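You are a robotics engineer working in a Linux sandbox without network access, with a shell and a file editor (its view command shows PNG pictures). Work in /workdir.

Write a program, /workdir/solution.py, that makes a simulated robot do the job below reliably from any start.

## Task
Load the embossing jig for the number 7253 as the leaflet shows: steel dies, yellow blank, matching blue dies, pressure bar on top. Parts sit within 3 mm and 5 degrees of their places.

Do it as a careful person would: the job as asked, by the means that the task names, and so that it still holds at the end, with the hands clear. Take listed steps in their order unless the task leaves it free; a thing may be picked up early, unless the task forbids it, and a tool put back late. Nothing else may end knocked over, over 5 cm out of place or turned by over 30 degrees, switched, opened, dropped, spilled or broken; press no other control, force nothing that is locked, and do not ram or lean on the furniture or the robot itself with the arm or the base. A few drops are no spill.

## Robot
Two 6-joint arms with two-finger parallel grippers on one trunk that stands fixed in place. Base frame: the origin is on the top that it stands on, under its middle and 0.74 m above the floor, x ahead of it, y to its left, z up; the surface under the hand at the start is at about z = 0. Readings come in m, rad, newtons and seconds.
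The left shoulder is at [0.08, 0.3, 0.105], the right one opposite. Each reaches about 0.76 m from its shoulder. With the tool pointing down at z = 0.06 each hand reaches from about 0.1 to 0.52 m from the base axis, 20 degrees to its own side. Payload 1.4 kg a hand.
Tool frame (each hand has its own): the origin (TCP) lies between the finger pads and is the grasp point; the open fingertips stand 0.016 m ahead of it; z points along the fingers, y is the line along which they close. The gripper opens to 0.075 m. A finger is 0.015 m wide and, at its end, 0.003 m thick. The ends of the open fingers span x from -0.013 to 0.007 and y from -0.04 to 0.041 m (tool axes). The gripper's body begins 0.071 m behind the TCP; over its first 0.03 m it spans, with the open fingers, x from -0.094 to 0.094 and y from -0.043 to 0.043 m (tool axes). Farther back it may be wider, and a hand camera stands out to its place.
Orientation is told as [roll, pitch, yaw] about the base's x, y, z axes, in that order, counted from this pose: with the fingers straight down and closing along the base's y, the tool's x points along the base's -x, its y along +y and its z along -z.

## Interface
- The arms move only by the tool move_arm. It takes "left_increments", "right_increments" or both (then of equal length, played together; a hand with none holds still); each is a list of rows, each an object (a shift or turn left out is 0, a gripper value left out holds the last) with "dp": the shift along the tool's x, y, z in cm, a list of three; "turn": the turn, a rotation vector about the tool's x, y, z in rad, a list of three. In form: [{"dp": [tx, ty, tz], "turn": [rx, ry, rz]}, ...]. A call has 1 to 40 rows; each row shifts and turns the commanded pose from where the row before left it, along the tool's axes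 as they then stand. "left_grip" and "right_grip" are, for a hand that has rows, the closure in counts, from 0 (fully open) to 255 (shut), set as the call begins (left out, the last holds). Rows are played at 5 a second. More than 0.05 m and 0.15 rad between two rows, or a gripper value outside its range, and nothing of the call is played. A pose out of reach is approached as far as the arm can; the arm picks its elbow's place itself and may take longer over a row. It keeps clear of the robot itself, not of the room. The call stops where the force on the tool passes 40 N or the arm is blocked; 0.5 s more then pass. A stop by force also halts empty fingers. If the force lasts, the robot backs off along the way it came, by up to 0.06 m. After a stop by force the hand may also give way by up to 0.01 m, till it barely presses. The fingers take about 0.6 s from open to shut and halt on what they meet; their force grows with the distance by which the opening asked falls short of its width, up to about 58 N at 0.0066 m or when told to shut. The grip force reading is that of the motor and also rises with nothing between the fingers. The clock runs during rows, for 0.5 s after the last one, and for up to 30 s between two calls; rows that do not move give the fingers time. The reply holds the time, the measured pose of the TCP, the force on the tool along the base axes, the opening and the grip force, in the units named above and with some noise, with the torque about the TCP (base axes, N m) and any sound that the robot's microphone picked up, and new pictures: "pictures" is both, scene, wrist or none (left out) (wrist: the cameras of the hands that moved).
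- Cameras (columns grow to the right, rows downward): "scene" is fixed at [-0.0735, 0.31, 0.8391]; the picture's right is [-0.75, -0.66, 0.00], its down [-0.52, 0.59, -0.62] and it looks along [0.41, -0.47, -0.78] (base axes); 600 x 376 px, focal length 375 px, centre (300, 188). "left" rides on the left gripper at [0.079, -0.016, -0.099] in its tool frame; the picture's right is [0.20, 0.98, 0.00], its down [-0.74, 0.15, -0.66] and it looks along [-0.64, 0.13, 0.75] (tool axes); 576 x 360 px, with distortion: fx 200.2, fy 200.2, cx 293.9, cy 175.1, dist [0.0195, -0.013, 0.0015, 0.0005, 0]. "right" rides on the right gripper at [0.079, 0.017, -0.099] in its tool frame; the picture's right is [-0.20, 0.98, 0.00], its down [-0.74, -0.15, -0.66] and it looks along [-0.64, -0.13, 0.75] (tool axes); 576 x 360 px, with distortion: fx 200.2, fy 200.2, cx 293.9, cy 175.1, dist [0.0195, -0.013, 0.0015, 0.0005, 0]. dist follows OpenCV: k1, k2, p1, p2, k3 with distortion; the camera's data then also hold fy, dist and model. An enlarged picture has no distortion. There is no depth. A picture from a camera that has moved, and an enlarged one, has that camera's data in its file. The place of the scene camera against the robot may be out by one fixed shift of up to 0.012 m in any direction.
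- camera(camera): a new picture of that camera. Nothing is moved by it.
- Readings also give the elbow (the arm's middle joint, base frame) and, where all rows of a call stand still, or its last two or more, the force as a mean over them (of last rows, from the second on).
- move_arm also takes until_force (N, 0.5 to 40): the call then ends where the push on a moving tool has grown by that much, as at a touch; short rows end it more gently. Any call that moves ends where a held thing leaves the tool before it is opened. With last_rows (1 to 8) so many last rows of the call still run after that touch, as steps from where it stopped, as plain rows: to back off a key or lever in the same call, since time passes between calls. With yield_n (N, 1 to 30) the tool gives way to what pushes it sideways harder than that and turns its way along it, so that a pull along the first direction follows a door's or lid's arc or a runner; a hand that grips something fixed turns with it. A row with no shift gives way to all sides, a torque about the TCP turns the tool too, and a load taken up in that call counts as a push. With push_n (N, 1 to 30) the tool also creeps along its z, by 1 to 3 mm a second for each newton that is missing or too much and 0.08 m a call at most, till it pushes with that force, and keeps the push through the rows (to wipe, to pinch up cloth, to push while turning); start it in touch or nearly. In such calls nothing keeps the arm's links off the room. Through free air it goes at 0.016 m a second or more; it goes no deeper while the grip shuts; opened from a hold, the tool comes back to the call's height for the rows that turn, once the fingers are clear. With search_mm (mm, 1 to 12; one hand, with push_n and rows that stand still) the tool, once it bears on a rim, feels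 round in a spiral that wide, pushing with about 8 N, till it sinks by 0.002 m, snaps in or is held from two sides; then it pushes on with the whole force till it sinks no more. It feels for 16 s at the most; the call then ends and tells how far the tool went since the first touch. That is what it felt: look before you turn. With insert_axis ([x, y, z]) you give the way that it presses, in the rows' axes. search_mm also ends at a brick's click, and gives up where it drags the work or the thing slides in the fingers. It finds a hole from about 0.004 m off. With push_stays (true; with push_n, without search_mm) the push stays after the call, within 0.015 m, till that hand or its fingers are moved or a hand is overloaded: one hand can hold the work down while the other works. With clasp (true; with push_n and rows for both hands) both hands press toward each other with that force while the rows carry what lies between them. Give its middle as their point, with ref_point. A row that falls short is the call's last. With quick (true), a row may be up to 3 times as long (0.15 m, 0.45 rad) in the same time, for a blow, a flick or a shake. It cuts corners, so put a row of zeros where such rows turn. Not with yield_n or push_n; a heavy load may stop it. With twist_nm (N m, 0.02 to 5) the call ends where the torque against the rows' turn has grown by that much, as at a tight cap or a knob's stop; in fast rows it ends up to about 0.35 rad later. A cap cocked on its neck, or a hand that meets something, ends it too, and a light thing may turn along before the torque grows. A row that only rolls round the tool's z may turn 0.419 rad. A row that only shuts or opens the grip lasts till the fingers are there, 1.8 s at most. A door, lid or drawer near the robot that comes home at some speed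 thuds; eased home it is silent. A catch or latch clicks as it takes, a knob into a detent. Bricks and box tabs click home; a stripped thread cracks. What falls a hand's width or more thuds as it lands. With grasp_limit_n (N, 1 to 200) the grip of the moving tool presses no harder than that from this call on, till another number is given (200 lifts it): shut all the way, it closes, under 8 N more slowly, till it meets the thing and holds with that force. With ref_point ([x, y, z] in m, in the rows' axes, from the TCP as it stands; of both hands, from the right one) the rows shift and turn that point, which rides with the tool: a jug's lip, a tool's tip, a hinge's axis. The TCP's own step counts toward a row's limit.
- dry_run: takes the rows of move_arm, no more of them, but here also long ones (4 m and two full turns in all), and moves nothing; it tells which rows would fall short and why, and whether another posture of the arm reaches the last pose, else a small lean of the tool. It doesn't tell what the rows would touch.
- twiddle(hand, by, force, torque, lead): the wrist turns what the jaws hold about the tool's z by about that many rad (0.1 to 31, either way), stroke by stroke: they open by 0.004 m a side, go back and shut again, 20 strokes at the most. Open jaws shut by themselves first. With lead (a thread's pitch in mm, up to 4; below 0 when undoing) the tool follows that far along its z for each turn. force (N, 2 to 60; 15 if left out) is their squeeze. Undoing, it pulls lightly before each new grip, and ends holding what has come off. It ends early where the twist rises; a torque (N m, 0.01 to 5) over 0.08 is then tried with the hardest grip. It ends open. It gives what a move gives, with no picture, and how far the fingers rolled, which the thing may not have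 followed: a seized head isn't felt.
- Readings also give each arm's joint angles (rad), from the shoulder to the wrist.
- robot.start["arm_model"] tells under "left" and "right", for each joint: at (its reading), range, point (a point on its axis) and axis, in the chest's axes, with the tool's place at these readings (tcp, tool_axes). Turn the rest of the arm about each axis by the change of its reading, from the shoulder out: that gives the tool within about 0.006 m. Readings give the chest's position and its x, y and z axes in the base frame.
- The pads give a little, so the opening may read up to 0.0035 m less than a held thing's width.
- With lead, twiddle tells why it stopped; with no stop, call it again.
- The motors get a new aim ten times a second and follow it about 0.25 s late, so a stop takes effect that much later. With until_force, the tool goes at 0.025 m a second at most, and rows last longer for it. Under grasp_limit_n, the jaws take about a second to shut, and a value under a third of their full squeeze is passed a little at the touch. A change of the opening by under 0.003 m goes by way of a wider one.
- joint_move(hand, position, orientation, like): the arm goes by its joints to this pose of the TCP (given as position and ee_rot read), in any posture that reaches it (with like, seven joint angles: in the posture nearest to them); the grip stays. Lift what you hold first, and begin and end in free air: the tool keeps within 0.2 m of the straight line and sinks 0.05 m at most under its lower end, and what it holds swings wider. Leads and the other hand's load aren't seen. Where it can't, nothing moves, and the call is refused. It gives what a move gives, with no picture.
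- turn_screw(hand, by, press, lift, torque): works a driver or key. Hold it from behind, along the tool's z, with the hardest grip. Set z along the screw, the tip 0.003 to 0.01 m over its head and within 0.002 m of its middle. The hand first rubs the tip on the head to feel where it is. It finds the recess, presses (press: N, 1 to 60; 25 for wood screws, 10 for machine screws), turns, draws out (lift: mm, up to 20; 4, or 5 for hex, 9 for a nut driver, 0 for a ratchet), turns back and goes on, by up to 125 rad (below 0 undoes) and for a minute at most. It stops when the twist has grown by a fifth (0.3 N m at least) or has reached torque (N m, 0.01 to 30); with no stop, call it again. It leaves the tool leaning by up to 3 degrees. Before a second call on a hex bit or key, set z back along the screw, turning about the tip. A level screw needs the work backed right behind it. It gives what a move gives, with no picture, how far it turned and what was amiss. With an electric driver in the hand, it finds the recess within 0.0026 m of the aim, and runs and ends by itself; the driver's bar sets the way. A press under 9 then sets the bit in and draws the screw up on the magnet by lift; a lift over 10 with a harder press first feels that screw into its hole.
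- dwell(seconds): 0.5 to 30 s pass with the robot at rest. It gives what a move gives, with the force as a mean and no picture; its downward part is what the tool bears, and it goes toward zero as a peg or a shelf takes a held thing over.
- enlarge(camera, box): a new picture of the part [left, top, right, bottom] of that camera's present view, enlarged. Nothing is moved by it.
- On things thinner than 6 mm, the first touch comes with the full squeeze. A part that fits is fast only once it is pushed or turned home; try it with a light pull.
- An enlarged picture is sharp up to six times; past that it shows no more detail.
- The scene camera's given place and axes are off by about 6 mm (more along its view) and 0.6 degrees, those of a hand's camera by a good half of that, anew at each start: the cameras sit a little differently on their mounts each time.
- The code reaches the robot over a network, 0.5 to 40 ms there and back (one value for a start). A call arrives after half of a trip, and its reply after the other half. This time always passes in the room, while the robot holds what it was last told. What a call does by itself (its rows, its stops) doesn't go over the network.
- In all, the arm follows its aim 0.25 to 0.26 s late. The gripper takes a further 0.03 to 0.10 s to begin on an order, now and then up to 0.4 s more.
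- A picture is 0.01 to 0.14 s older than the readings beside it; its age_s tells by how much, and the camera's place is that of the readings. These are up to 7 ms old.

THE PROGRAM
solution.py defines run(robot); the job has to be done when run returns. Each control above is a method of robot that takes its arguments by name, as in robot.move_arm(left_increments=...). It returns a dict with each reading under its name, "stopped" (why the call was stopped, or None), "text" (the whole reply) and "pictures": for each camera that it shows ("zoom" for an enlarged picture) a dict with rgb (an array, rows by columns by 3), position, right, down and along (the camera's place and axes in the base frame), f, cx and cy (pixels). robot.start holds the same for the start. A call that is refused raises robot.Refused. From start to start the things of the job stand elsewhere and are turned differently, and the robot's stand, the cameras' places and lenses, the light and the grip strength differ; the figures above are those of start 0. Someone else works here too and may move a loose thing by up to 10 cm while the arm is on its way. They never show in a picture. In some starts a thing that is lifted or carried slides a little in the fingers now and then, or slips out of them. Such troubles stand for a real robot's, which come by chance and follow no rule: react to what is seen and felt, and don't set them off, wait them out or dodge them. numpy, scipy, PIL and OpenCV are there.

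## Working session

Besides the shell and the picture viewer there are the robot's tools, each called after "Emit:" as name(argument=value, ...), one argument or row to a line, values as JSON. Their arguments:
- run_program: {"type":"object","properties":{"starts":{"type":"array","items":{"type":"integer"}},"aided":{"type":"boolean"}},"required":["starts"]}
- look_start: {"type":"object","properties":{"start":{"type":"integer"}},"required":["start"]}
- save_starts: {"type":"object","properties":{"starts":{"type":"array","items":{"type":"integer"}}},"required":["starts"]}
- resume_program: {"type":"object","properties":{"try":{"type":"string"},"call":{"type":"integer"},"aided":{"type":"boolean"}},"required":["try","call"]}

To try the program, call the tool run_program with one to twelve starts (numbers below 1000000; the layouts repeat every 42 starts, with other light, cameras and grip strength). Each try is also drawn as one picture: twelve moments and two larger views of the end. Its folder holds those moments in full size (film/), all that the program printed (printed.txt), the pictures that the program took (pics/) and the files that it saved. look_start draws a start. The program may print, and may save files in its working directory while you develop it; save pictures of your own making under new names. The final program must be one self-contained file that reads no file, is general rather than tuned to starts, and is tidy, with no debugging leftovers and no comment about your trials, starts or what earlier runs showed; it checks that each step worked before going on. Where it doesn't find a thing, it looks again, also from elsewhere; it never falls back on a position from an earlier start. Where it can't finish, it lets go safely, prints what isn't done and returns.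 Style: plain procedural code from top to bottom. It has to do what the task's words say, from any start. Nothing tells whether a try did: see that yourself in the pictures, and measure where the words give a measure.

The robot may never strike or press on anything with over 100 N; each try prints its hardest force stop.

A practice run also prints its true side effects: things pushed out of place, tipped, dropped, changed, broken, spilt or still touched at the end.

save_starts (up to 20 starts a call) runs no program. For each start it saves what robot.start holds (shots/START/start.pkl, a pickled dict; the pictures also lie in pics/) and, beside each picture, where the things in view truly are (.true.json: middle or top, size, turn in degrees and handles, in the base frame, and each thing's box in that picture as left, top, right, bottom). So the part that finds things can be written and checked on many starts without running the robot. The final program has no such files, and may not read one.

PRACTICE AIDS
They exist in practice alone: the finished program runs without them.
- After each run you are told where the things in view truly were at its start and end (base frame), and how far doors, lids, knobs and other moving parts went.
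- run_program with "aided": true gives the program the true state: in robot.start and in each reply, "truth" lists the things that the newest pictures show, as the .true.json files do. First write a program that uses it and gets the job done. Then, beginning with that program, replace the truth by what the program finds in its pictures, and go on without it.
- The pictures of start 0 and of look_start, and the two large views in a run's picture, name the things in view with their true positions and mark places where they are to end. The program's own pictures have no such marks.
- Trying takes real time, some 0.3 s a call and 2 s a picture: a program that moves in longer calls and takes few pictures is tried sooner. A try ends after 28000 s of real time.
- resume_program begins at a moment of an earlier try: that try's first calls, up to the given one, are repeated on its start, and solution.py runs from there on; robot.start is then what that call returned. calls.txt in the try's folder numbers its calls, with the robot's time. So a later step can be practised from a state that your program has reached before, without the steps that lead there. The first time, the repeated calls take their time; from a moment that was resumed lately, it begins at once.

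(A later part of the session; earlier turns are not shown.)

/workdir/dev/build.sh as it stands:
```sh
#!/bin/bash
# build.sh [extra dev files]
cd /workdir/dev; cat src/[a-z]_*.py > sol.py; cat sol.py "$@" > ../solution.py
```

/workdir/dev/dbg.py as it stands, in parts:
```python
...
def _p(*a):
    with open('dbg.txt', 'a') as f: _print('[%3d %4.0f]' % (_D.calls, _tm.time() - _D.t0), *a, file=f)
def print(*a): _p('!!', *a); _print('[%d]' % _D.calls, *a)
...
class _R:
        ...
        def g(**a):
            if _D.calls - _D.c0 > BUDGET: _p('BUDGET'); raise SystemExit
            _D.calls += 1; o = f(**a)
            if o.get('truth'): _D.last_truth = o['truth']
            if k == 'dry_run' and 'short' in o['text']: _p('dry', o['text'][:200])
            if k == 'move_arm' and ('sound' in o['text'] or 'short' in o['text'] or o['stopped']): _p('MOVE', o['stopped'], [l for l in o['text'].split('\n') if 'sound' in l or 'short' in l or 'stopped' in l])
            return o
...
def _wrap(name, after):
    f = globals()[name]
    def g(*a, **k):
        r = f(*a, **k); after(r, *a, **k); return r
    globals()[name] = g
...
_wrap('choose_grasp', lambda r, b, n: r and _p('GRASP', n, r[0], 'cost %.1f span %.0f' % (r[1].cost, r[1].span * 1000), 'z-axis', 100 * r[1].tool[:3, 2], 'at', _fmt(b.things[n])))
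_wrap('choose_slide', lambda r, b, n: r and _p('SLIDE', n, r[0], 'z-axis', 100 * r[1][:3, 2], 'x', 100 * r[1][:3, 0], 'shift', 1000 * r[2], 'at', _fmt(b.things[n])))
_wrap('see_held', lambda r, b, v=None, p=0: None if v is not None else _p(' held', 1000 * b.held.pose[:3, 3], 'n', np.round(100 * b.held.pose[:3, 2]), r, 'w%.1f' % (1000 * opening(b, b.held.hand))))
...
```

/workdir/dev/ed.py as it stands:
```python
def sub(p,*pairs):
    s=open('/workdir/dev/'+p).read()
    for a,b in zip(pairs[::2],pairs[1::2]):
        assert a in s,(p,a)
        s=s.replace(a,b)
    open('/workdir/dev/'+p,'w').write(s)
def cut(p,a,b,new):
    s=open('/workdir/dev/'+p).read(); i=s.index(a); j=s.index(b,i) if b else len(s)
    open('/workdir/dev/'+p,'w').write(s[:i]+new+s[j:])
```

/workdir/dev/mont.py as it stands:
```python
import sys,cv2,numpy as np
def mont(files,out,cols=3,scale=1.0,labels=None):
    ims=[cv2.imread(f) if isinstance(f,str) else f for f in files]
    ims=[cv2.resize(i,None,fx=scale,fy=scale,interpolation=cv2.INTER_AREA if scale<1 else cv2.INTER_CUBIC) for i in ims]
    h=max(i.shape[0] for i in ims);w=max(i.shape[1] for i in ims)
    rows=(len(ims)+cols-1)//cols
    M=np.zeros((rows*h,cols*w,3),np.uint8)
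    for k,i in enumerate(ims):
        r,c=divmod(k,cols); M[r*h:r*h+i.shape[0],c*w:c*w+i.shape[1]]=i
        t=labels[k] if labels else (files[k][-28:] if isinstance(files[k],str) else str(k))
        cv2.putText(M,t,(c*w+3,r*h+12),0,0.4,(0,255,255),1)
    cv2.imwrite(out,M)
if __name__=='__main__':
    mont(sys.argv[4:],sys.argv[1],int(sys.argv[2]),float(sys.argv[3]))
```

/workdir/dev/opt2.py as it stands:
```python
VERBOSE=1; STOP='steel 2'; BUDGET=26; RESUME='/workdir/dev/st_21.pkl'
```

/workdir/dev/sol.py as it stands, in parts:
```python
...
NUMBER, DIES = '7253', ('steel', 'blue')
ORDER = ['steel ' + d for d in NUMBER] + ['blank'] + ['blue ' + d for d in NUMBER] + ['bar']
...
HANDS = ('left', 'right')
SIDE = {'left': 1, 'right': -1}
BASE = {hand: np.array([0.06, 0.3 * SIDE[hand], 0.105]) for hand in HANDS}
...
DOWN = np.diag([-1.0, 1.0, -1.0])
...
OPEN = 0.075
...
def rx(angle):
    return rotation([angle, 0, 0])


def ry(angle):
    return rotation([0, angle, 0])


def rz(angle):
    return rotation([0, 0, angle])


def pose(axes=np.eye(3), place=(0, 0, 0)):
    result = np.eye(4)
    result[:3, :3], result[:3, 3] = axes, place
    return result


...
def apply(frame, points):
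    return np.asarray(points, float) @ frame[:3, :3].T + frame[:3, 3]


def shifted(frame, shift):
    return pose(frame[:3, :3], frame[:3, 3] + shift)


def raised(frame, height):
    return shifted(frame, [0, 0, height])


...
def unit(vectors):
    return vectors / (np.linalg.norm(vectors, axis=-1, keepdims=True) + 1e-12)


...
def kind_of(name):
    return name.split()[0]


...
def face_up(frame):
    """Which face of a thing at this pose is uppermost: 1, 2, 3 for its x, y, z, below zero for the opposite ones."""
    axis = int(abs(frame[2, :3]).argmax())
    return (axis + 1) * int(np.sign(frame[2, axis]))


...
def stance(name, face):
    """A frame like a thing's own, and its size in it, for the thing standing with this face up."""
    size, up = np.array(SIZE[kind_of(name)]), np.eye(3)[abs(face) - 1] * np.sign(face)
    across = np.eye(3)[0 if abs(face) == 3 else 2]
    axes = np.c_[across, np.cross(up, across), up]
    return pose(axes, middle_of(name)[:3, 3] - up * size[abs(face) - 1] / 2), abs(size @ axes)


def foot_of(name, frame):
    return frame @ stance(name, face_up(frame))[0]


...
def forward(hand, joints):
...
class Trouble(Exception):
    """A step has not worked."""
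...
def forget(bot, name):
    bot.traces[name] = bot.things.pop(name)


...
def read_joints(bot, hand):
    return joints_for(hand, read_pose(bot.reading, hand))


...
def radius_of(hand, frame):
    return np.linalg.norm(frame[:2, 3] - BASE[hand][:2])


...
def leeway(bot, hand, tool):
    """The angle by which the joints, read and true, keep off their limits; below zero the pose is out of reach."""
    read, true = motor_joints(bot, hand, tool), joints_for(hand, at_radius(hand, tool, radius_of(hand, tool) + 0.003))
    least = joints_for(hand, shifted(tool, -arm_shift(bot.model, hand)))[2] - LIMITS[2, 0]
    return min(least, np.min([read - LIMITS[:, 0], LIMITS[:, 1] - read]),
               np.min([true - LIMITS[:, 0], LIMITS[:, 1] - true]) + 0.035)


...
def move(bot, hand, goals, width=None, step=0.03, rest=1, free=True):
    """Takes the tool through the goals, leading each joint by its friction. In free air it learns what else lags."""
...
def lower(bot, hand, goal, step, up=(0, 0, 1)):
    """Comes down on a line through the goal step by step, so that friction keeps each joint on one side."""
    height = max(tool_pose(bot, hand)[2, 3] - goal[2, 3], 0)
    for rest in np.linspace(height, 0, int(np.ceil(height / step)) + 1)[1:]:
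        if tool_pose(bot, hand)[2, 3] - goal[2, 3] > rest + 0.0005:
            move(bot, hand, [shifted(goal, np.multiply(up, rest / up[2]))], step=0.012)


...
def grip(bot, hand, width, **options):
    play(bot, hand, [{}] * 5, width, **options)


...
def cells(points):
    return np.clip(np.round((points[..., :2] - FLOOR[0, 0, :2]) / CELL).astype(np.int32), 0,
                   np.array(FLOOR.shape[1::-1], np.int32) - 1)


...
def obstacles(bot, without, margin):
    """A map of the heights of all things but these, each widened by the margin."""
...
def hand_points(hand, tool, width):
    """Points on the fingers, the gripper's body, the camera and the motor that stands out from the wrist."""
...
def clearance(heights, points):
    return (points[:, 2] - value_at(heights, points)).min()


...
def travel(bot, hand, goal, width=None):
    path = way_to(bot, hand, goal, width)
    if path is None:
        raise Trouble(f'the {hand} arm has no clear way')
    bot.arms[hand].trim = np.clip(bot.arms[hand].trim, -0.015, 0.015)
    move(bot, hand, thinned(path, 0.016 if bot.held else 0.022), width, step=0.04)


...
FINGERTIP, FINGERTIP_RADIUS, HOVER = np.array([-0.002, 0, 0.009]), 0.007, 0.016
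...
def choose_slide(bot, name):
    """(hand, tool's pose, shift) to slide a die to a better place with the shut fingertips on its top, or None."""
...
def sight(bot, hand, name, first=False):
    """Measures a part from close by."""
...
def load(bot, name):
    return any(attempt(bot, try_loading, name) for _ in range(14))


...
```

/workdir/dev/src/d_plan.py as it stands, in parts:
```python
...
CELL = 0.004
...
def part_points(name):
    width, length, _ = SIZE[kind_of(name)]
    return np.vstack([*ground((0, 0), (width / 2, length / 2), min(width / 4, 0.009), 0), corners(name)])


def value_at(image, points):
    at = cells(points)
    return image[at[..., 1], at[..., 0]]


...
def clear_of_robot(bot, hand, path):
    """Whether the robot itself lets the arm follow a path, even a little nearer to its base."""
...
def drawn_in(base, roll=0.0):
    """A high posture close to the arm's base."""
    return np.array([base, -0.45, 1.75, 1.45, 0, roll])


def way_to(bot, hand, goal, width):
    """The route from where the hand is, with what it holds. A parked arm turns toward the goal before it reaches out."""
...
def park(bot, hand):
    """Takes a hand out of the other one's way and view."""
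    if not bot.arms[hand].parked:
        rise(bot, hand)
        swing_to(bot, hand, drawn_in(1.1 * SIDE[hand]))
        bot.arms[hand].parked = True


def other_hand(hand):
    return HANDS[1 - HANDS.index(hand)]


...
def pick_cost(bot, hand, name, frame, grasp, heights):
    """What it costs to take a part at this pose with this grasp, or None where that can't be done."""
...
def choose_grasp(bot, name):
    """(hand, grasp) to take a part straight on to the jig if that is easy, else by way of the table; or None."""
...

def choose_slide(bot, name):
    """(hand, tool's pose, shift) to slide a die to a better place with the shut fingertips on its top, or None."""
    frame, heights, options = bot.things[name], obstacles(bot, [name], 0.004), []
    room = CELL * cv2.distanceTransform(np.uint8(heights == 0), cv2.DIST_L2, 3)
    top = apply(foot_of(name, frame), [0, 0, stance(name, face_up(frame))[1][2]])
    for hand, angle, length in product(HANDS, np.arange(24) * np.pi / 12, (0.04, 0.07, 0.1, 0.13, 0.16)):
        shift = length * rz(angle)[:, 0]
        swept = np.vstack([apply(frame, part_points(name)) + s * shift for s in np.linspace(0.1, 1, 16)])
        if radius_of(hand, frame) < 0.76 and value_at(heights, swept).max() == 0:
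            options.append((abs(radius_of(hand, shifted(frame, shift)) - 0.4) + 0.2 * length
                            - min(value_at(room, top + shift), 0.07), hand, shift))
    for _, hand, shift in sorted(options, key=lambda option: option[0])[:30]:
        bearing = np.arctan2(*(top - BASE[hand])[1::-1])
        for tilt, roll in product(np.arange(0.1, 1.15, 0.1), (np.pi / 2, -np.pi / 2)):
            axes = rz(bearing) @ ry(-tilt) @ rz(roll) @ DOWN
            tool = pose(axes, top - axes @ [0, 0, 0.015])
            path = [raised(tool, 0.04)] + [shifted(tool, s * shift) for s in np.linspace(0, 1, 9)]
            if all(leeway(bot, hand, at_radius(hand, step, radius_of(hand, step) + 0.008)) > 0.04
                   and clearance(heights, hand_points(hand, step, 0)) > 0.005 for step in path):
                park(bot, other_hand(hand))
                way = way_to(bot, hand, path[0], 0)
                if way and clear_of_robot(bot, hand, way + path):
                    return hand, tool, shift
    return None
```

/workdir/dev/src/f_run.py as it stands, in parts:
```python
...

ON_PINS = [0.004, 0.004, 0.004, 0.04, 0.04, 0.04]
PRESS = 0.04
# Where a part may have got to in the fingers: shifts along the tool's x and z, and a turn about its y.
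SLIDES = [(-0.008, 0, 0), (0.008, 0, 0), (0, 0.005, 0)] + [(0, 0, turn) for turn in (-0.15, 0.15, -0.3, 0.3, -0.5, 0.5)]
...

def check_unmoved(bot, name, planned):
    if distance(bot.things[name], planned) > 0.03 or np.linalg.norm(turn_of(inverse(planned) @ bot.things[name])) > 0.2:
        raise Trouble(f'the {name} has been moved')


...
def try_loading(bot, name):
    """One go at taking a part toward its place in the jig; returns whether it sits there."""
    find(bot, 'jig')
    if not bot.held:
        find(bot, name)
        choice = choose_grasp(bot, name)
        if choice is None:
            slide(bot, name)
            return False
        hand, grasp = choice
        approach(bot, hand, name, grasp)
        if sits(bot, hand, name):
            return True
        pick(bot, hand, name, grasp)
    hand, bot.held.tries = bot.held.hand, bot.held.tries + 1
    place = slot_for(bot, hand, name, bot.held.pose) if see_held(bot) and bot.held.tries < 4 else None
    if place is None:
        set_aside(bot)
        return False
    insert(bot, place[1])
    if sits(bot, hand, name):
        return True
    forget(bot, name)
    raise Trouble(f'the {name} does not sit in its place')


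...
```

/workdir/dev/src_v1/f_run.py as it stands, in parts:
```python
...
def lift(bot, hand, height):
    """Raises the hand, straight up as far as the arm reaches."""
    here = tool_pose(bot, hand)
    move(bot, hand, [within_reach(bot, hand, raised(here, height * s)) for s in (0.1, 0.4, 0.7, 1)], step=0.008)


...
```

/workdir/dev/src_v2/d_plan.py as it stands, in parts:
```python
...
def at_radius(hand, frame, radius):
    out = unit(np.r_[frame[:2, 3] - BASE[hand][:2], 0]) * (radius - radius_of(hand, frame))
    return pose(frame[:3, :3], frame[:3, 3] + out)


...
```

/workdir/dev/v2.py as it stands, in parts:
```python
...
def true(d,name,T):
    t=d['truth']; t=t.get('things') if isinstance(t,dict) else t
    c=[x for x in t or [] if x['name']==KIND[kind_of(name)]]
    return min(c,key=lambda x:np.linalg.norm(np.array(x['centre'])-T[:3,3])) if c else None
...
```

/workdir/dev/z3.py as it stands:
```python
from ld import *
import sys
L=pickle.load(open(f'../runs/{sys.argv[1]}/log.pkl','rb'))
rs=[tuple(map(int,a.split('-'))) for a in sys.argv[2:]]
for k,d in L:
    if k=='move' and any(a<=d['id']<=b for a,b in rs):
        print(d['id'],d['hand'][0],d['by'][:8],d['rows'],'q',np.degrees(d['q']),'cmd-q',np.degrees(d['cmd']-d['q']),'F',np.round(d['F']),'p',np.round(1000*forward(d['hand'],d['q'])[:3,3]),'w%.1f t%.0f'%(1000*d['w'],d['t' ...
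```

View /workdir/runs/024_start21/film.png

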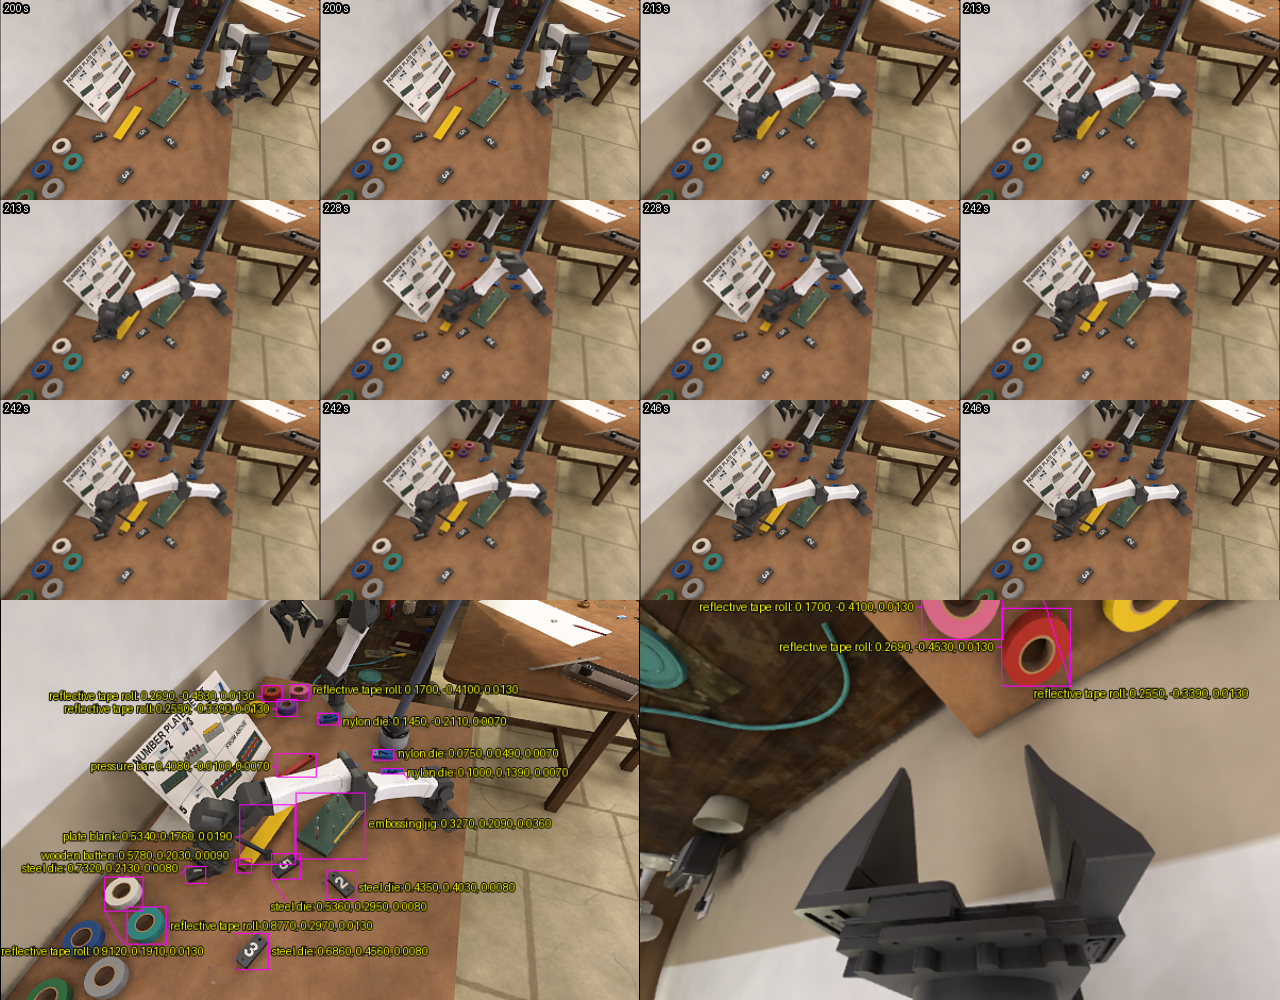

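```bash
cd /workdir/dev; cat > exp1.py <<'E'
STIFFNESS = np.array([80, 80, 80, 10, 10, 10])
def bear_down(bot, hand):
    joints = read_joints(bot, hand)
    return np.array([(forward(hand, joints) - forward(hand, joints + 1e-4 * e))[2, 3] for e in np.eye(6)]) / 1e-4 / STIFFNESS
def slide(bot, name):
    planned, choice = bot.things[name], choose_slide(bot, name)
    hand, tool, shift = choice
    arm = bot.arms[hand]
    travel(bot, hand, raised(tool, 0.04), 0.0)
    sight(bot, hand, name, first=True)
    for height in (0.02, 0.008):
        lower(bot, hand, shifted(tool, (bot.things[name] - planned)[:3, 3] + [0, 0, height]), 0.007)
        sight(bot, hand, name)
    pressing = shifted(tool, (bot.things[name] - planned)[:3, 3])
    move(bot, hand, [pressing], step=0.004, rest=2, free=False)
    sight(bot, hand, name)
    trim = arm.trim
    k = 0
    for force in (3, 6, 9, 12):
        arm.trim = trim + force * bear_down(bot, hand)
        move(bot, hand, [pressing], step=0.004, rest=3, free=False)
        sight(bot, hand, name)
        if force > 3:
            for i in range(2):
                pressing = shifted(pressing, unit(shift) * 0.006)
                move(bot, hand, [pressing], step=0.002, rest=2, free=False)
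                sight(bot, hand, name)
    raise SystemExit
E
sed -i 's/BUDGET=26/BUDGET=60/' opt2.py; ./build.sh dbg.py opt2.py exp1.py
```

```text
(no output)
```

Emit:
resume_program(
  try="021_start21",
  call=119,
  aided=true,
)

```text
start 21: the program ran to its end; ended at 261 s after 61 calls; force stops 0; side effects: np lower is still touched; picture: runs/025_start21/film.png
truly, at the start (base frame, m): embossing jig middle [0.327, 0.209, 0.036], turned -152.0 degrees; plate blank middle [0.578, 0.203, 0.019], turned -142.0 degrees; pressure bar middle [0.408, -0.01, 0.007], turned -163.0 degrees; steel die middle [0.739, 0.216, 0.008], turned 90.0 degrees; steel die middle [0.435, 0.403, 0.008], turned -164.0 degrees; steel die middle [0.536, 0.295, 0.008], turned 102.0 degrees; steel die middle [0.686, 0.456, 0.008], turned 116.0 degrees; nylon die middle [0.075, 0.049, 0.007], turned -124.0 degrees; nylon die middle [0.145, -0.211, 0.007], turned 83.0 degrees; nylon die middle [0.208, 0.04, 0.007], turned 33.0 degrees; nylon die middle [0.1, 0.139, 0.007], turned 59.0 degrees; reflective tape roll middle [0.255, -0.339, 0.013], turned 135.0 degrees; reflective tape roll middle [0.361, -0.375, 0.013], turned 135.0 degrees; reflective tape roll middle [0.449, -0.315, 0.013], turned 135.0 degrees; reflective tape roll middle [0.269, -0.453, 0.013], turned 135.0 degrees; reflective tape roll middle [0.17, -0.41, 0.013], turned 135.0 degrees
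truly, at the end (base frame, m): embossing jig middle [0.327, 0.209, 0.036], turned -152.0 degrees; plate blank middle [0.576, 0.204, 0.019], turned -141.0 degrees; steel die middle [0.677, 0.213, 0.054], turned 67.0 degrees; steel die middle [0.435, 0.403, 0.008], turned -164.0 degrees; steel die middle [0.536, 0.295, 0.008], turned 102.0 degrees; steel die middle [0.686, 0.456, 0.008], turned 116.0 degrees; nylon die middle [0.075, 0.049, 0.007], turned -124.0 degrees; nylon die middle [0.145, -0.211, 0.007], turned 83.0 degrees; reflective tape roll middle [0.17, -0.41, 0.013], turned 135.0 degrees; reflective tape roll middle [0.269, -0.453, 0.013], turned 135.0 degrees; reflective tape roll middle [0.877, 0.297, 0.013], turned 135.0 degrees; reflective tape roll middle [0.255, -0.339, 0.013], turned 135.0 degrees; reflective tape roll middle [0.912, 0.191, 0.013], turned 135.0 degrees; embossing leaflet middle [0.609, -0.069, 0.133], turned -134.0 degrees; reflective tape roll middle [0.361, -0.375, 0.013], turned 135.0 degrees; reflective tape roll middle [0.969, 0.375, 0.013], turned 135.0 degrees
[141] The left arm was stopped: stopped in row 4 (left hand): the arm was blocked (hand on something outside); the commanded pose is now the measured one.
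[142] The left arm has not got to its goal.
[153] The fingers have not got down beside the steel 7.
[176] There is no free place for the steel 7.
```

```bash
cd /workdir/dev; cat ../runs/025_start21/dbg.txt | cut -c1-200; python z3.py 025_start21 128-160
```

```text
[119    0] === LOAD steel 7 call 119
[121    4] SLIDE steel 7 left z-axis [ 71.1  -9.8 -69.7] x [-13.6 -99.1  -0. ] shift [-138.6  -80.     0. ] at [739.  206.5   0. ] r[-0.  0.] y89.3
[124   14]  sight [733.  206.5  -0.7] r[-0.  0.] y89.2 TRUE[739 216 z0 y90 t0] tool [ 4.3  4.4 67.6] q0.93
[127   16]  sight [732.3 206.8  -0. ] r[-0.  0.] y89.0 TRUE[739 216 z0 y90 t0] tool [ 0.8 10.1 44. ] q0.92
[130   19]  sight [731.9 207.2  -0.5] r[-0.  0.] y89.0 TRUE[739 216 z0 y90 t0] tool [ 0.6  8.5 38.8] q0.90
[132   22]  sight [731.5 207.4  -1. ] r[-0.  0.] y89.1 TRUE[739 216 z0 y90 t0] tool [ 0.6 10.5 28.7] q0.92
[134   25]  sight [731.3 208.1  -2. ] r[-0.  0.] y89.1 TRUE[739 216 z0 y90 t0] tool [ 0.6 11.3 26.5] q0.89
[136   28]  sight [731.  208.4  -3.7] r[-0.  0.] y89.2 TRUE[739 216 z0 y90 t0] tool [ 0.6 11.2 26.4] q0.88
[138   31]  sight [730.5 207.4  -2.9] r[-0.  0.] y89.1 TRUE[739 216 z0 y90 t0] tool [-0.6 13.5 26.4] q0.90
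[140   35]  sight [730.6 207.1  -3.2] r[-0.  0.] y89.1 TRUE[739 216 z0 y90 t0] tool [-2.3 17.2 26.4] q0.93
[141   37] MOVE stopped in row 4 (left hand): the arm was blocked (hand on something outside); the commanded pose is now the measured one ['stopped in row 4 (left hand): the arm was blocked (hand on s
[141   37] !! The left arm was stopped: stopped in row 4 (left hand): the arm was blocked (hand on something outside); the commanded pose is now the measured one.
[142   41] !! The left arm has not got to its goal.
[143   42] GRASP steel 7 left cost 19.1 span 32 z-axis [-21.8 -67.6 -70.4] at [730.6 207.1  -3.2] r[-0.  0.] y89.1
[145   48]  sight [713.2 206.9  -0.7] r[-0.  0.] y81.7 TRUE[718 216 z0 y82 t0] tool [ 2.6 21.8 37.8] q0.82
[147   51]  sight [712.9 211.2   0.7] r[-0.  0.] y81.7 TRUE[718 216 z0 y82 t0] tool [-2.9 34.4 26.3] q0.70
[149   53]  sight [711.5 211.6   0.1] r[-0.  0.] y82.4 TRUE[718 216 z0 y82 t0] tool [ 0.5 33.1 20.3] q0.75
[151   55]  sight [712.3 211.6  -0.9] r[-0.  0.] y82.7 TRUE[718 216 z0 y82 t0] tool [ 1.1 34.1 20.3] q0.77
[153   57]  sight [712.3 211.4  -1.6] r[-0.  0.] y82.8 TRUE[718 216 z0 y82 t0] tool [ 1.3 34.5 20.3] q0.74
[153   57] !! The fingers have not got down beside the steel 7.
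[155   59] GRASP steel 7 left cost 13.5 span 32 z-axis [ -8.9 -64.2 -76.2] at [712.3 211.4  -1.6] r[-0.  0.] y82.8
[157   62]  sight [712.2 207.8  -0.6] r[-0.  0.] y81.7 TRUE[718 216 z0 y82 t0] tool [ 5.5 42.9 46.2] q0.90
[161   66]  sight [712.7 207.2   1.4] r[-0.  0.] y81.3 TRUE[718 216 z0 y82 t0] tool [ 1.2 34.4 18. ] q0.74
[163   68]  sight [712.4 207.4   0.1] r[-0.  0.] y81.4 TRUE[718 216 z0 y82 t0] tool [ 0.9 34.1 17. ] q0.74
[165   71]  sight [712.1 207.7  -0.7] r[-0.  0.] y81.4 TRUE[718 216 z0 y82 t0] tool [ 1.  34.2 16.9] q0.72
[167   73]  sight [712.1 208.3  -0.9] r[-0.  0.] y81.5 TRUE[718 216 z0 y82 t0] tool [ 1.1 30.5 17.1] q0.73
[170   80]  held [-12.9   0.   28.5] n [-62.  -0. -79.] True w31.5
[171   83] dry left hand would fall short: row 1 (row 1: the arm is stretched; short by 0.003 m and 0.017 rad; another posture of the arm reaches the last pose)
[172   83] dry left hand would fall short: row 1 (row 1: the arm is stretched; short by 0.003 m and 0.017 rad; another posture of the arm reaches the last pose)
[173   83] dry left hand would fall short: row 1 (row 1: the arm is stretched; short by 0.003 m and 0.017 rad; another posture of the arm reaches the last pose)
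[174   84] dry left hand would fall short: row 1 (row 1: the arm is stretched; short by 0.003 m and 0.017 rad; another posture of the arm reaches the last pose)
[175   84] dry left hand would fall short: row 1 (row 1: the arm is stretched; short by 0.003 m and 0.017 rad; another posture of the arm reaches the last pose)
[176   84] dry left hand would fall short: row 1 (row 1: the arm is stretched; short by 0.003 m and 0.017 rad; another posture of the arm reaches the last pose)
[176   84] !! There is no free place for the steel 7.
[178   89]  held [-14.1   0.   29.2] n [-63.   0. -78.] True w31.5
[179   92] dry left hand would fall short: row 1 (row 1: the arm can't take that pose from this posture; short by 0.023 m and 0.087 rad; another posture of the arm reaches the last pose)
[180   92] dry left hand would fall short: row 1 (row 1: the arm can't take that pose from this posture; short by 0.023 m and 0.087 rad; another posture of the arm reaches the last pose)
[180   92] BUDGET
[180   92] end
128 l lower 2 q [-2.7 60.5 48.9 24.1 -4.  82.5] cmd-q [-0.  -0.6  0.1 -0.2 -0.2 -0.1] F [3. 0. 1.] p [725. 214.  42.] w0.1 t217
129 l lower 2 q [-2.7 60.5 49.4 23.2 -4.  82.6] cmd-q [-0.1  0.3  0.4 -0.1  0.1 -0.2] F [ 2. -0.  0.] p [726. 213.  42.] w0.1 t218
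131 l slide 6 q [-2.7 60.5 51.6 21.4 -3.8 82.6] cmd-q [ 0.   0.8 -0.1  0.1  0.  -0.3] F [-1.  1.  1.] p [724. 214.  31.] w0.1 t219
133 l slide 4 q [-2.7 60.7 51.5 21.7 -3.7 82.5] cmd-q [ 0.   1.9 -0.1  3.   0.4 -0.7] F [-0. -1.  2.] p [723. 214.  28.] w0.1 t221
135 l slide 4 q [-2.7 60.9 51.5 21.8 -3.7 82.5] cmd-q [ 0.   3.2  0.9  5.5  1.  -1.2] F [ 0. -1.  6.] p [723. 215.  26.] w0.1 t222
137 l slide 5 q [-2.9 59.8 53.6 20.5 -3.6 82.5] cmd-q [-0.2  1.8  2.8  5.1  1.3 -0.7] F [4. 1. 5.] p [720. 212.  27.] w0.1 t224
139 l slide 6 q [-3.2 58.4 56.5 18.7 -3.2 82.7] cmd-q [-0.3  1.6  3.   5.5  1.3 -0.6] F [ 3. -1.  5.] p [717. 210.  27.] w0.1 t225
141 l slide 4 q [-3.2 58.  57.4 16.3 -3.4 82.9] cmd-q [0. 0. 0. 0. 0. 0.] F [ 0.  0. -1.] p [720. 210.  32.] w0.1 t227
142 l lift 12 q [-3.2 57.9 50.6 35.2 -1.9 82.2] cmd-q [-0.   1.2 -0.3  1.6  0.3 -0.9] F [-4. -0.  2.] p [688. 216.  28.] w0.1 t230
144 l travel 27 q [ -6.9  68.   25.3  45.5  -8.2 -30. ] cmd-q [ 0.  -2.8  3.7 -5.1 -0.5  0.5] F [-2.  1. -0.] p [698. 220.  43.] w61.8 t236
146 l pick 3 q [ -5.7  60.3  42.4  37.  -14.7 -35.9] cmd-q [ 0.3 -4.   3.3 -5.4 -0.5  0.5] F [ 5. -1.  0.] p [686. 220.  33.] w61.8 t238
148 l lower 2 q [ -5.3  58.4  48.4  31.6 -15.2 -36.2] cmd-q [ 0.4 -2.1  2.  -4.6 -0.2  0.7] F [ 3. -1.  1.] p [686. 224.  26.] w61.8 t238
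150 l lower 2 q [ -5.2  58.1  49.2  30.8 -15.1 -35.5] cmd-q [ 0.3 -1.6  2.8 -5.5  0.6  1. ] F [ 1. -0.  6.] p [686. 224.  25.] w61.8 t239
152 l lower 2 q [ -5.3  57.6  50.6  29.6 -14.8 -35.1] cmd-q [ 0.3 -0.1  1.6 -4.5  1.1  1. ] F [-1.  0.  5.] p [685. 224.  24.] w61.8 t240
154 l lift 11 q [ -5.4  60.9  32.1  47.  -13.5 -35.1] cmd-q [ 0.3 -2.9  4.2 -5.1 -0.4  1.1] F [-4.  0. -0.] p [682. 228.  72.] w61.8 t243
156 l travel 9 q [ -6.6  64.4  28.6  49.3  -5.6 -19.8] cmd-q [ 0.1 -2.5  3.8 -5.2 -0.   1.3] F [-1. -1. -0.] p [676. 227.  51.] w51.0 t246
158 l lower 3 q [ -6.8  70.4  18.8  51.7  -5.7 -19.8] cmd-q [ 0.1 -2.3  2.7 -4.1 -0.9  0.5] F [-2.  1.  0.] p [688. 223.  44.] w51.0 t247
159 l lower 2 q [ -6.9  71.6  16.5  52.8  -6.1 -19.9] cmd-q [ 0.1 -5.5  9.4 -7.7 -0.8  0.3] F [-1.  0.  0.] p [688. 222.  43.] w51.0 t248
160 l lower 2 q [ -6.9  69.7  23.9  48.9  -6.2 -20.2] cmd-q [ 0.1 -4.5  4.6 -5.6 -0.8  0.3] F [ 3. -0. -0.] p [685. 221.  25.] w51.0 t249
```

```bash
cd /workdir/dev; cat z6.py z5.py; ls ../shots | tr '\n' ' '; python - <<'E'
import json,glob,numpy as np
for s in range(32):
    th={}
    for f in glob.glob(f'../shots/{s}/**/*.true.json',recursive=True):
        j=json.load(open(f)); j=j['things'] if isinstance(j,dict) else j
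        for t in j: th[(t['name'],tuple(np.round(t['centre'][:2],2)))]=t
    for t in th.values():
        if 'die' in t['name'] or t['name'] in('plate blank','pressure bar'):
            c=np.array(t['centre'][:2]); r,b=min((np.linalg.norm(c-[0.06,y]),y) for y in (0.3,-0.3))
            if r>0.57:
                be=np.degrees(np.arctan2(c[1]-b,c[0]-0.06)); print(s,t['name'],c,'r%.3f'%r,'long axis vs radial %.0f'%((t['yaw']+90-be+90)%180-90))
E
```

```text
from ld import *
import time,sol,sys
for s in sys.argv[1:]:
    d,n=pickle.load(open(f'st_{s}.pkl','rb')); bot=SimpleNamespace(**d); bot.tried=[]
    bot.robot=SimpleNamespace(dry_run=lambda **k:{'text':''}); sol.park=lambda *a:None
    for h in HANDS:
        T=forward(h,drawn_in(1.1*SIDE[h])); bot.arms[h].parked=True
        bot.reading[h+'_position']=T[:3,3]; bot.reading[h+'_ee_rot']=Rotation.from_matrix(T[:3,:3]@DOWN).as_euler('xyz')
    out=[]
    for name in ORDER:
        if name not in bot.things: continue
        t=time.time(); r=choose_grasp(bot,name)
        if r:
            c=pick_cost(bot,r[0],name,bot.things[name],r[1],obstacles(bot,[name],0.004))
            out.append('%s:%s%.0f%s'%(name[0]+name[-1],r[0][0],c,'' if time.time()-t<2 else '(%.0fs)'%(time.time()-t)))
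        else:
            r=choose_slide(bot,name); out.append(f'{name} SLIDE {r and (r[0],100*r[1][:3,2],1000*r[2])} {time.time()-t:.1f}s')
        if name=='blank': stamp(bot.floor, apply(bot.things[name], np.c_[rectangle(0.024, 0.16), np.zeros(4)]), BATTEN)
        bot.loaded[name]=slots(name)[0]; del bot.things[name]
    print(s,*out)
from ld import *
from mont import mont
import glob,os
ims=[];lab=[]
for r in sorted(glob.glob('../runs/02[01]_start*')):
    s=r.split('start')[1]
    if '020' in r and os.path.exists(f'../runs/021_start{s}'): continue
    d,n=pickle.load(open(r+'/state_steel7.pkl','rb')); bot=SimpleNamespace(**d)
    V,F=load_log(r+'/log.pkl')
    calib=[int(l[1:4]) for l in open(r+'/dbg.txt') if 'calib' in l][-1]
    vs=[view(d) for d in V.values() if calib<d['id']<=n and d['camera']!='scene' and d['f']/cv2.imdecode(d['clear'],0).shape[1]<1.001*min(e['f'] for e in V.values() if e['camera']==d['camera'])/cv2.imdecode(d['clear'],0).shape[1]]
    map_floor(bot,vs); h=obstacles(bot,[],0)
    im=cv2.cvtColor(np.clip(np.sqrt(h)*400,0,255).astype(np.uint8).T[::-1,::-1],cv2.COLOR_GRAY2BGR); im[(h>0.9).T[::-1,::-1]]=(0,0,200)
    ims.append(im); lab.append(f'{r[8:]} {len(vs)}')
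    wall=FLOOR[h>0.9][:,:2]; print(r[8:],[round(np.linalg.norm(wall-b[:2],axis=1).min(),3) for b in BASE.values()])
    d=dict(vars(bot)); pickle.dump((d,n),open(f'st_{s}.pkl','wb'))
mont(ims,'o1.png',4,0.85,lab)
0 1 10 11 12 13 14 15 16 17 18 19 2 20 21 22 23 24 25 26 27 28 29 3 30 31 4 5 6 7 8 9 4 nylon die [ 0.539 -0.624] r0.578 long axis vs radial -1
10 steel die [0.688 0.311] r0.628 long axis vs radial -15
11 steel die [0.732 0.216] r0.677 long axis vs radial -31
17 steel die [0.64  0.381] r0.586 long axis vs radial -84
21 steel die [0.739 0.216] r0.684 long axis vs radial 7
21 steel die [0.686 0.456] r0.645 long axis vs radial 12
27 steel die [0.696 0.326] r0.637 long axis vs radial 81
```

```bash
cd /workdir/dev; cat > z7.py <<'E'
from ld import *
import sys
for s,name in (('21','steel 7'),('21','steel 3'),('11',None)):
    d,n=pickle.load(open(f'st_{s}.pkl','rb')); bot=SimpleNamespace(**d); bot.tried=[]
    if name is None: name=max([n for n in bot.things if 'steel' in n],key=lambda n:radius_of('left',bot.things[n]))
    frame=bot.things[name]; H=obstacles(bot,[name],0.004); print(s,name,radius_of('left',frame))
    res=[]
    for q,pitch,lean,skew,shift,low in product((1,3),(28,32,35,38,40,42,44,46,48),(0,6,-6,12,-12),(0,5,-5,10,-10,15,-15),(0,0.01,0.018,0.022,0.026,0.029),(0.003,)):
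        heading=rz(q*np.pi/2); axes=heading@rz(np.radians(skew))@rx(np.radians(lean))@ry(-np.radians(pitch))@DOWN
        lo=max(low,0.0005+abs(np.sin(np.radians(lean)))*0.0225)
        tool=frame@pose(axes,heading@[-shift,0,lo+FINGERTIP_RADIUS]-axes@FINGERTIP)
        room=leeway(bot,'left',tool)
        if room>0.025:
            res.append((pitch,lean,skew,shift,round(room,2),round(1000*clearance(H,hand_points('left',tool,0.05)[48:]))))
    for sk in (0,5,10,15):
        r=sorted([x for x in res if abs(x[2])==sk],key=lambda x:(-x[5],-x[4]))
        print(' skew',sk,len(r),[tuple(float(v) for v in x) for x in r[:6]])
E
python z7.py
```

```text
21 steel 7 0.6854158224417578
 skew 0 47 [(42.0, -12.0, 0.0, 0.029, 0.04, -10.0), (44.0, 0.0, 0.0, 0.029, 0.12, -13.0), (44.0, -12.0, 0.0, 0.029, 0.24, -14.0), (44.0, -12.0, 0.0, 0.026, 0.18, -14.0), (44.0, -12.0, 0.0, 0.022, 0.08, -14.0), (44.0, -6.0, 0.0, 0.029, 0.19, -15.0)]
 skew 5 92 [(42.0, -12.0, 5.0, 0.029, 0.1, -10.0), (44.0, -12.0, -5.0, 0.029, 0.18, -11.0), (44.0, -12.0, -5.0, 0.026, 0.11, -11.0), (44.0, -6.0, -5.0, 0.029, 0.17, -13.0), (44.0, 0.0, -5.0, 0.029, 0.15, -13.0), (44.0, -6.0, -5.0, 0.026, 0.09, -13.0)]
 skew 10 85 [(44.0, -12.0, -10.0, 0.029, 0.07, -7.0), (44.0, -6.0, -10.0, 0.029, 0.12, -11.0), (46.0, -12.0, -10.0, 0.029, 0.27, -12.0), (44.0, 0.0, -10.0, 0.029, 0.15, -13.0), (42.0, -12.0, 10.0, 0.029, 0.13, -13.0), (44.0, 0.0, -10.0, 0.026, 0.06, -13.0)]
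 skew 15 73 [(46.0, -12.0, -15.0, 0.029, 0.16, -12.0), (46.0, -12.0, -15.0, 0.026, 0.08, -12.0), (42.0, -12.0, 15.0, 0.029, 0.12, -13.0), (44.0, 0.0, -15.0, 0.029, 0.11, -13.0), (42.0, 12.0, -15.0, 0.029, 0.04, -13.0), (42.0, -12.0, 15.0, 0.026, 0.03, -13.0)]
21 steel 3 0.6464530766686951
 skew 0 166 [(35.0, 0.0, 0.0, 0.029, 0.04, 29.0), (35.0, -6.0, 0.0, 0.029, 0.2, 25.0), (35.0, -6.0, 0.0, 0.026, 0.13, 25.0), (35.0, -12.0, 0.0, 0.029, 0.29, 24.0), (35.0, -12.0, 0.0, 0.026, 0.24, 24.0), (35.0, -12.0, 0.0, 0.022, 0.16, 24.0)]
 skew 5 327 [(32.0, -12.0, 5.0, 0.029, 0.04, 31.0), (35.0, 0.0, -5.0, 0.029, 0.1, 29.0), (35.0, -6.0, 5.0, 0.029, 0.19, 25.0), (35.0, -6.0, -5.0, 0.029, 0.19, 25.0), (35.0, -6.0, 5.0, 0.026, 0.12, 25.0), (35.0, -6.0, -5.0, 0.026, 0.11, 25.0)]
 skew 10 315 [(32.0, -12.0, 10.0, 0.029, 0.08, 31.0), (35.0, 0.0, -10.0, 0.029, 0.12, 29.0), (35.0, 0.0, -10.0, 0.026, 0.03, 29.0), (35.0, -6.0, 10.0, 0.029, 0.15, 25.0), (35.0, -6.0, -10.0, 0.029, 0.15, 25.0), (35.0, 6.0, -10.0, 0.029, 0.09, 25.0)]
 skew 15 297 [(32.0, -12.0, 15.0, 0.029, 0.1, 31.0), (35.0, 0.0, -15.0, 0.029, 0.12, 29.0), (35.0, 0.0, -15.0, 0.026, 0.03, 29.0), (35.0, 6.0, -15.0, 0.029, 0.15, 25.0), (35.0, -6.0, -15.0, 0.029, 0.1, 25.0), (35.0, -6.0, 15.0, 0.029, 0.09, 25.0)]
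11 steel 5 0.6858890768872723
 skew 0 10 [(46.0, 12.0, 0.0, 0.022, 0.13, -1.0), (48.0, 12.0, 0.0, 0.022, 0.28, -6.0), (48.0, 12.0, 0.0, 0.018, 0.22, -6.0), (44.0, 12.0, 0.0, 0.029, 0.1, -20.0), (46.0, 12.0, 0.0, 0.029, 0.27, -25.0), (46.0, 12.0, 0.0, 0.026, 0.22, -25.0)]
 skew 5 21 [(46.0, 12.0, 5.0, 0.022, 0.22, -1.0), (46.0, 12.0, -5.0, 0.029, 0.15, -1.0), (46.0, 12.0, 5.0, 0.018, 0.14, -1.0), (46.0, 12.0, -5.0, 0.026, 0.07, -1.0), (48.0, 6.0, 5.0, 0.022, 0.13, -5.0), (48.0, 12.0, 5.0, 0.022, 0.35, -6.0)]
 skew 10 22 [(44.0, 12.0, 10.0, 0.026, 0.18, 3.0), (44.0, 12.0, 10.0, 0.022, 0.08, 3.0), (46.0, 6.0, 10.0, 0.026, 0.14, 0.0), (46.0, 12.0, 10.0, 0.026, 0.33, -1.0), (46.0, 12.0, 10.0, 0.022, 0.27, -1.0), (46.0, 12.0, 10.0, 0.018, 0.2, -1.0)]
 skew 15 28 [(42.0, 12.0, 15.0, 0.029, 0.03, 8.0), (44.0, 6.0, 15.0, 0.029, 0.06, 5.0), (44.0, 12.0, 15.0, 0.026, 0.2, 3.0), (44.0, 12.0, 15.0, 0.022, 0.11, 3.0), (46.0, 0.0, 15.0, 0.029, 0.07, 3.0), (46.0, 6.0, 15.0, 0.026, 0.22, 0.0)]
```

```bash
cd /workdir/dev; python - <<'E'
from ed import *
cut('src/d_plan.py','def choose_slide',None,'''def pushing(hand, point, roll, tilt):
    """The pose of a tool that leans out from the arm's base, with its shut fingertips low and through this point."""
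    axes = rz(np.arctan2(*(point - BASE[hand])[1::-1])) @ ry(-tilt) @ rz(roll) @ DOWN
    return pose(axes, point - axes @ [0, 0, 0.016 - (point[2] - 0.006) / np.cos(tilt)])


def choose_push(bot, name):
    """(hand, the tool's poses along a stroke, the die's shift) to push a die to a better place, or None."""
    frame, heights, options = bot.things[name], obstacles(bot, [name], 0.004), []
    foot, width, with_die = foot_of(name, frame), stance(name, face_up(frame))[1][0], obstacles(bot, [], 0.004)
    room = CELL * cv2.distanceTransform(np.uint8(heights == 0), cv2.DIST_L2, 3)

    def worth(hand, shift):
        moved = shifted(foot, shift)
        return 0.3 * min(value_at(room, moved[:3, 3]), 0.07) - abs(radius_of(hand, moved) - 0.4)

    for hand, side, slant, length in product(HANDS, (-1, 1), np.radians([0, 15, -15, 30, -30]), (0.03, 0.06)):
        way = foot[:3, :3] @ [-side * np.cos(slant), np.sin(slant), 0]
        swept = np.vstack([apply(frame, part_points(name)) + s * length * way for s in np.linspace(0.2, 1, 9)])
        touch = apply(foot, [side * (width / 2 + 0.006), -0.75 * width * np.tan(slant), 0.012])
        if radius_of(hand, frame) < 0.76 and value_at(heights, swept).max() == 0:
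            options.append((worth(hand, length * way), hand, touch, way, length))
    for gain, hand, touch, way, length in sorted(options, key=lambda option: -option[0]):
        strokes = []
        for back, roll, tilt in product((0.012, 0.02, 0.028), (1.5, -1.5), np.arange(0.1, 1.1, 0.04)):
            path = [pushing(hand, touch + s * way, roll, tilt) for s in np.arange(-back, length + 0.005, 0.008)]
            if all(leeway(bot, hand, at_radius(hand, tool, radius_of(hand, tool) + 0.006)) > 0.04
                   for tool in (raised(path[0], 0.03), path[0], path[-1])):
                points = np.vstack([hand_points(hand, tool, 0) for tool in path])
                if min(clearance(heights, points), clearance(with_die, hand_points(hand, path[0], 0))) > 0:
                    strokes.append((tilt - 20 * min(clearance(heights, points[points[:, 2] > 0.018]), 0.02), path))
        for _, path in sorted(strokes, key=lambda stroke: stroke[0])[:2 * (gain > worth(hand, 0))]:
            park(bot, other_hand(hand))
            route_there = way_to(bot, hand, raised(path[0], 0.03), 0)
            if route_there and clear_of_robot(bot, hand, route_there + path):
                return hand, path, length * way
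    return None
''')
cut('src/f_run.py','def slide(','def check_unmoved','''def push(bot, name, hand, stroke, shift):
    """Pushes a die along the table. The stroke goes in short steps, so that the arm learns the load."""
    planned = bot.things[name]
    travel(bot, hand, raised(stroke[0], 0.03), 0.0)
    sight(bot, hand, name, first=True)
    check_unmoved(bot, name, planned)
    for height in (0.012, 0.002):
        lower(bot, hand, shifted(stroke[0], (bot.things[name] - planned)[:3, 3] + [0, 0, height]), 0.007)
        sight(bot, hand, name)
    error, bot.things[name] = (bot.things[name] - planned)[:3, 3], shifted(bot.things[name], shift)
    forget(bot, name)
    for tool in stroke[1:] + [stroke[-2]]:
        move(bot, hand, [shifted(tool, error)], step=0.003)
    lift(bot, hand, 0.06)
    grip(bot, hand, OPEN)


''')
sub('src/f_run.py','PRESS = 0.04\n','','''        choice = choose_grasp(bot, name)
        if choice is None:
            slide(bot, name)
            return False
        hand, grasp = choice
''','''        choice = choose_grasp(bot, name)
        awkward = choice is None or radius_of(choice[0], bot.things[name]) > FAR
        stroke = choose_push(bot, name) if awkward and kind_of(name) in DIES else None
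        if stroke:
            push(bot, name, *stroke)
            return False
        if choice is None:
            forget(bot, name)
            raise Trouble(f'no hand can take the {name} where it lies')
        hand, grasp = choice
''',"ON_PINS = [","FAR = 0.63\nON_PINS = [")
sub('dbg.py',"_wrap('choose_slide', lambda r, b, n: r and _p('SLIDE', n, r[0], 'z-axis', 100 * r[1][:3, 2], 'x', 100 * r[1][:3, 0], 'shift'","_wrap('choose_push', lambda r, b, n: r and _p('PUSH', n, r[0], 'z-axis', 100 * r[1][0][:3, 2], 'x', 100 * r[1][0][:3, 0], 'n', len(r[1]), 'shift'")
E
./build.sh; cat > z7.py <<'E'
from ld import *
import time,sol,sys
for s in ('21','11','10','17'):
    d,n=pickle.load(open(f'st_{s}.pkl','rb')); bot=SimpleNamespace(**d); bot.tried=[]
    bot.robot=SimpleNamespace(dry_run=lambda **k:{'text':''}); sol.park=lambda *a:None
    for h in HANDS:
        T=forward(h,drawn_in(1.1*SIDE[h])); bot.arms[h].parked=True
        bot.reading[h+'_position']=T[:3,3]; bot.reading[h+'_ee_rot']=Rotation.from_matrix(T[:3,:3]@DOWN).as_euler('xyz')
    for name in ORDER[:4]:
        while radius_of('left',bot.things[name])>0.58 and radius_of('right',bot.things[name])>0.58:
            t=time.time(); r=choose_push(bot,name); t=time.time()-t; g=choose_grasp(bot,name)
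            print(s,name,'r%.3f'%radius_of('left',bot.things[name]),1000*bot.things[name][:2,3],'grasp',g and round(pick_cost(bot,g[0],name,bot.things[name],g[1],obstacles(bot,[name],0.004)),1), r and (100*r[1][0][:3,2],100*r[1][0][:3,0],len(r[1]),1000*r[2]),'%.1fs'%t)
            if not r: break
            bot.things[name]=shifted(bot.things[name],r[2])
E
python z7.py
```

```text
21 steel 7 r0.685 [739.  206.5] grasp None (array([ 78. ,  -6.9, -62.2]), array([-13.1, -99. ,  -5.5]), 10, array([-30.7, -51.6,  -0. ])) 0.3s
21 steel 7 r0.664 [708.3 154.9] grasp 65.7 None 0.9s
21 steel 3 r0.646 [688.9 449.7] grasp 6.7 (array([ 69.1,  12.9, -71.1]), array([ 13.4, -99. ,  -5. ]), 11, array([-49.5,  33.9,   0. ])) 0.2s
21 steel 3 r0.608 [639.4 483.6] grasp 4.4 (array([ 53. ,  14.1, -83.6]), array([ 20. , -97.9,  -3.9]), 10, array([-49.5,  33.9,   0. ])) 0.2s
11 steel 5 r0.686 [739.5 206.4] grasp None (array([ 78. ,  -7.5, -62.2]), array([-13.9, -98.9,  -5.5]), 6, array([-19.3, -23. ,   0. ])) 0.3s
11 steel 5 r0.670 [720.2 183.4] grasp 14.3 None 1.2s
10 steel 3 r0.629 [688.7 308.2] grasp 5.6 (array([ 64.3,   3.9, -76.5]), array([  0.7, -99.9,  -4.6]), 11, array([-42.1, -42.8,  -0. ])) 0.2s
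10 steel 3 r0.588 [646.6 265.4] grasp 4.3 (array([ 47.9,  -0.6, -87.8]), array([ -7.5, -99.7,  -3.4]), 10, array([-42.1, -42.8,  -0. ])) 0.2s
17 steel 3 r0.590 [646.2 371.2] grasp 6.3 (array([ 51.1,   5.7, -85.8]), array([  5.1, -99.8,  -3.6]), 10, array([-60. ,   1.6,  -0. ])) 0.2s
```

```bash
cd /workdir/dev; cat > z8.py <<'E'
from ld import *
from mont import mont
ims=[]
for s in ('21','11'):
    d,n=pickle.load(open(f'st_{s}.pkl','rb')); bot=SimpleNamespace(**d)
    h=obstacles(bot,[],0); c=cells(np.array([[0.45,-0.1],[0.95,0.5]])); h=h[c[0,1]:c[1,1],c[0,0]:c[1,0]]
    im=cv2.applyColorMap(np.clip(np.sqrt(h)*500,0,255).astype(np.uint8).T[::-1,::-1],cv2.COLORMAP_JET)
    ims.append(cv2.resize(im,None,fx=5,fy=5,interpolation=cv2.INTER_NEAREST))
mont(ims,'o1.png',2,1,['21','11'])
E
python z8.py
```

```text
(no output)
```

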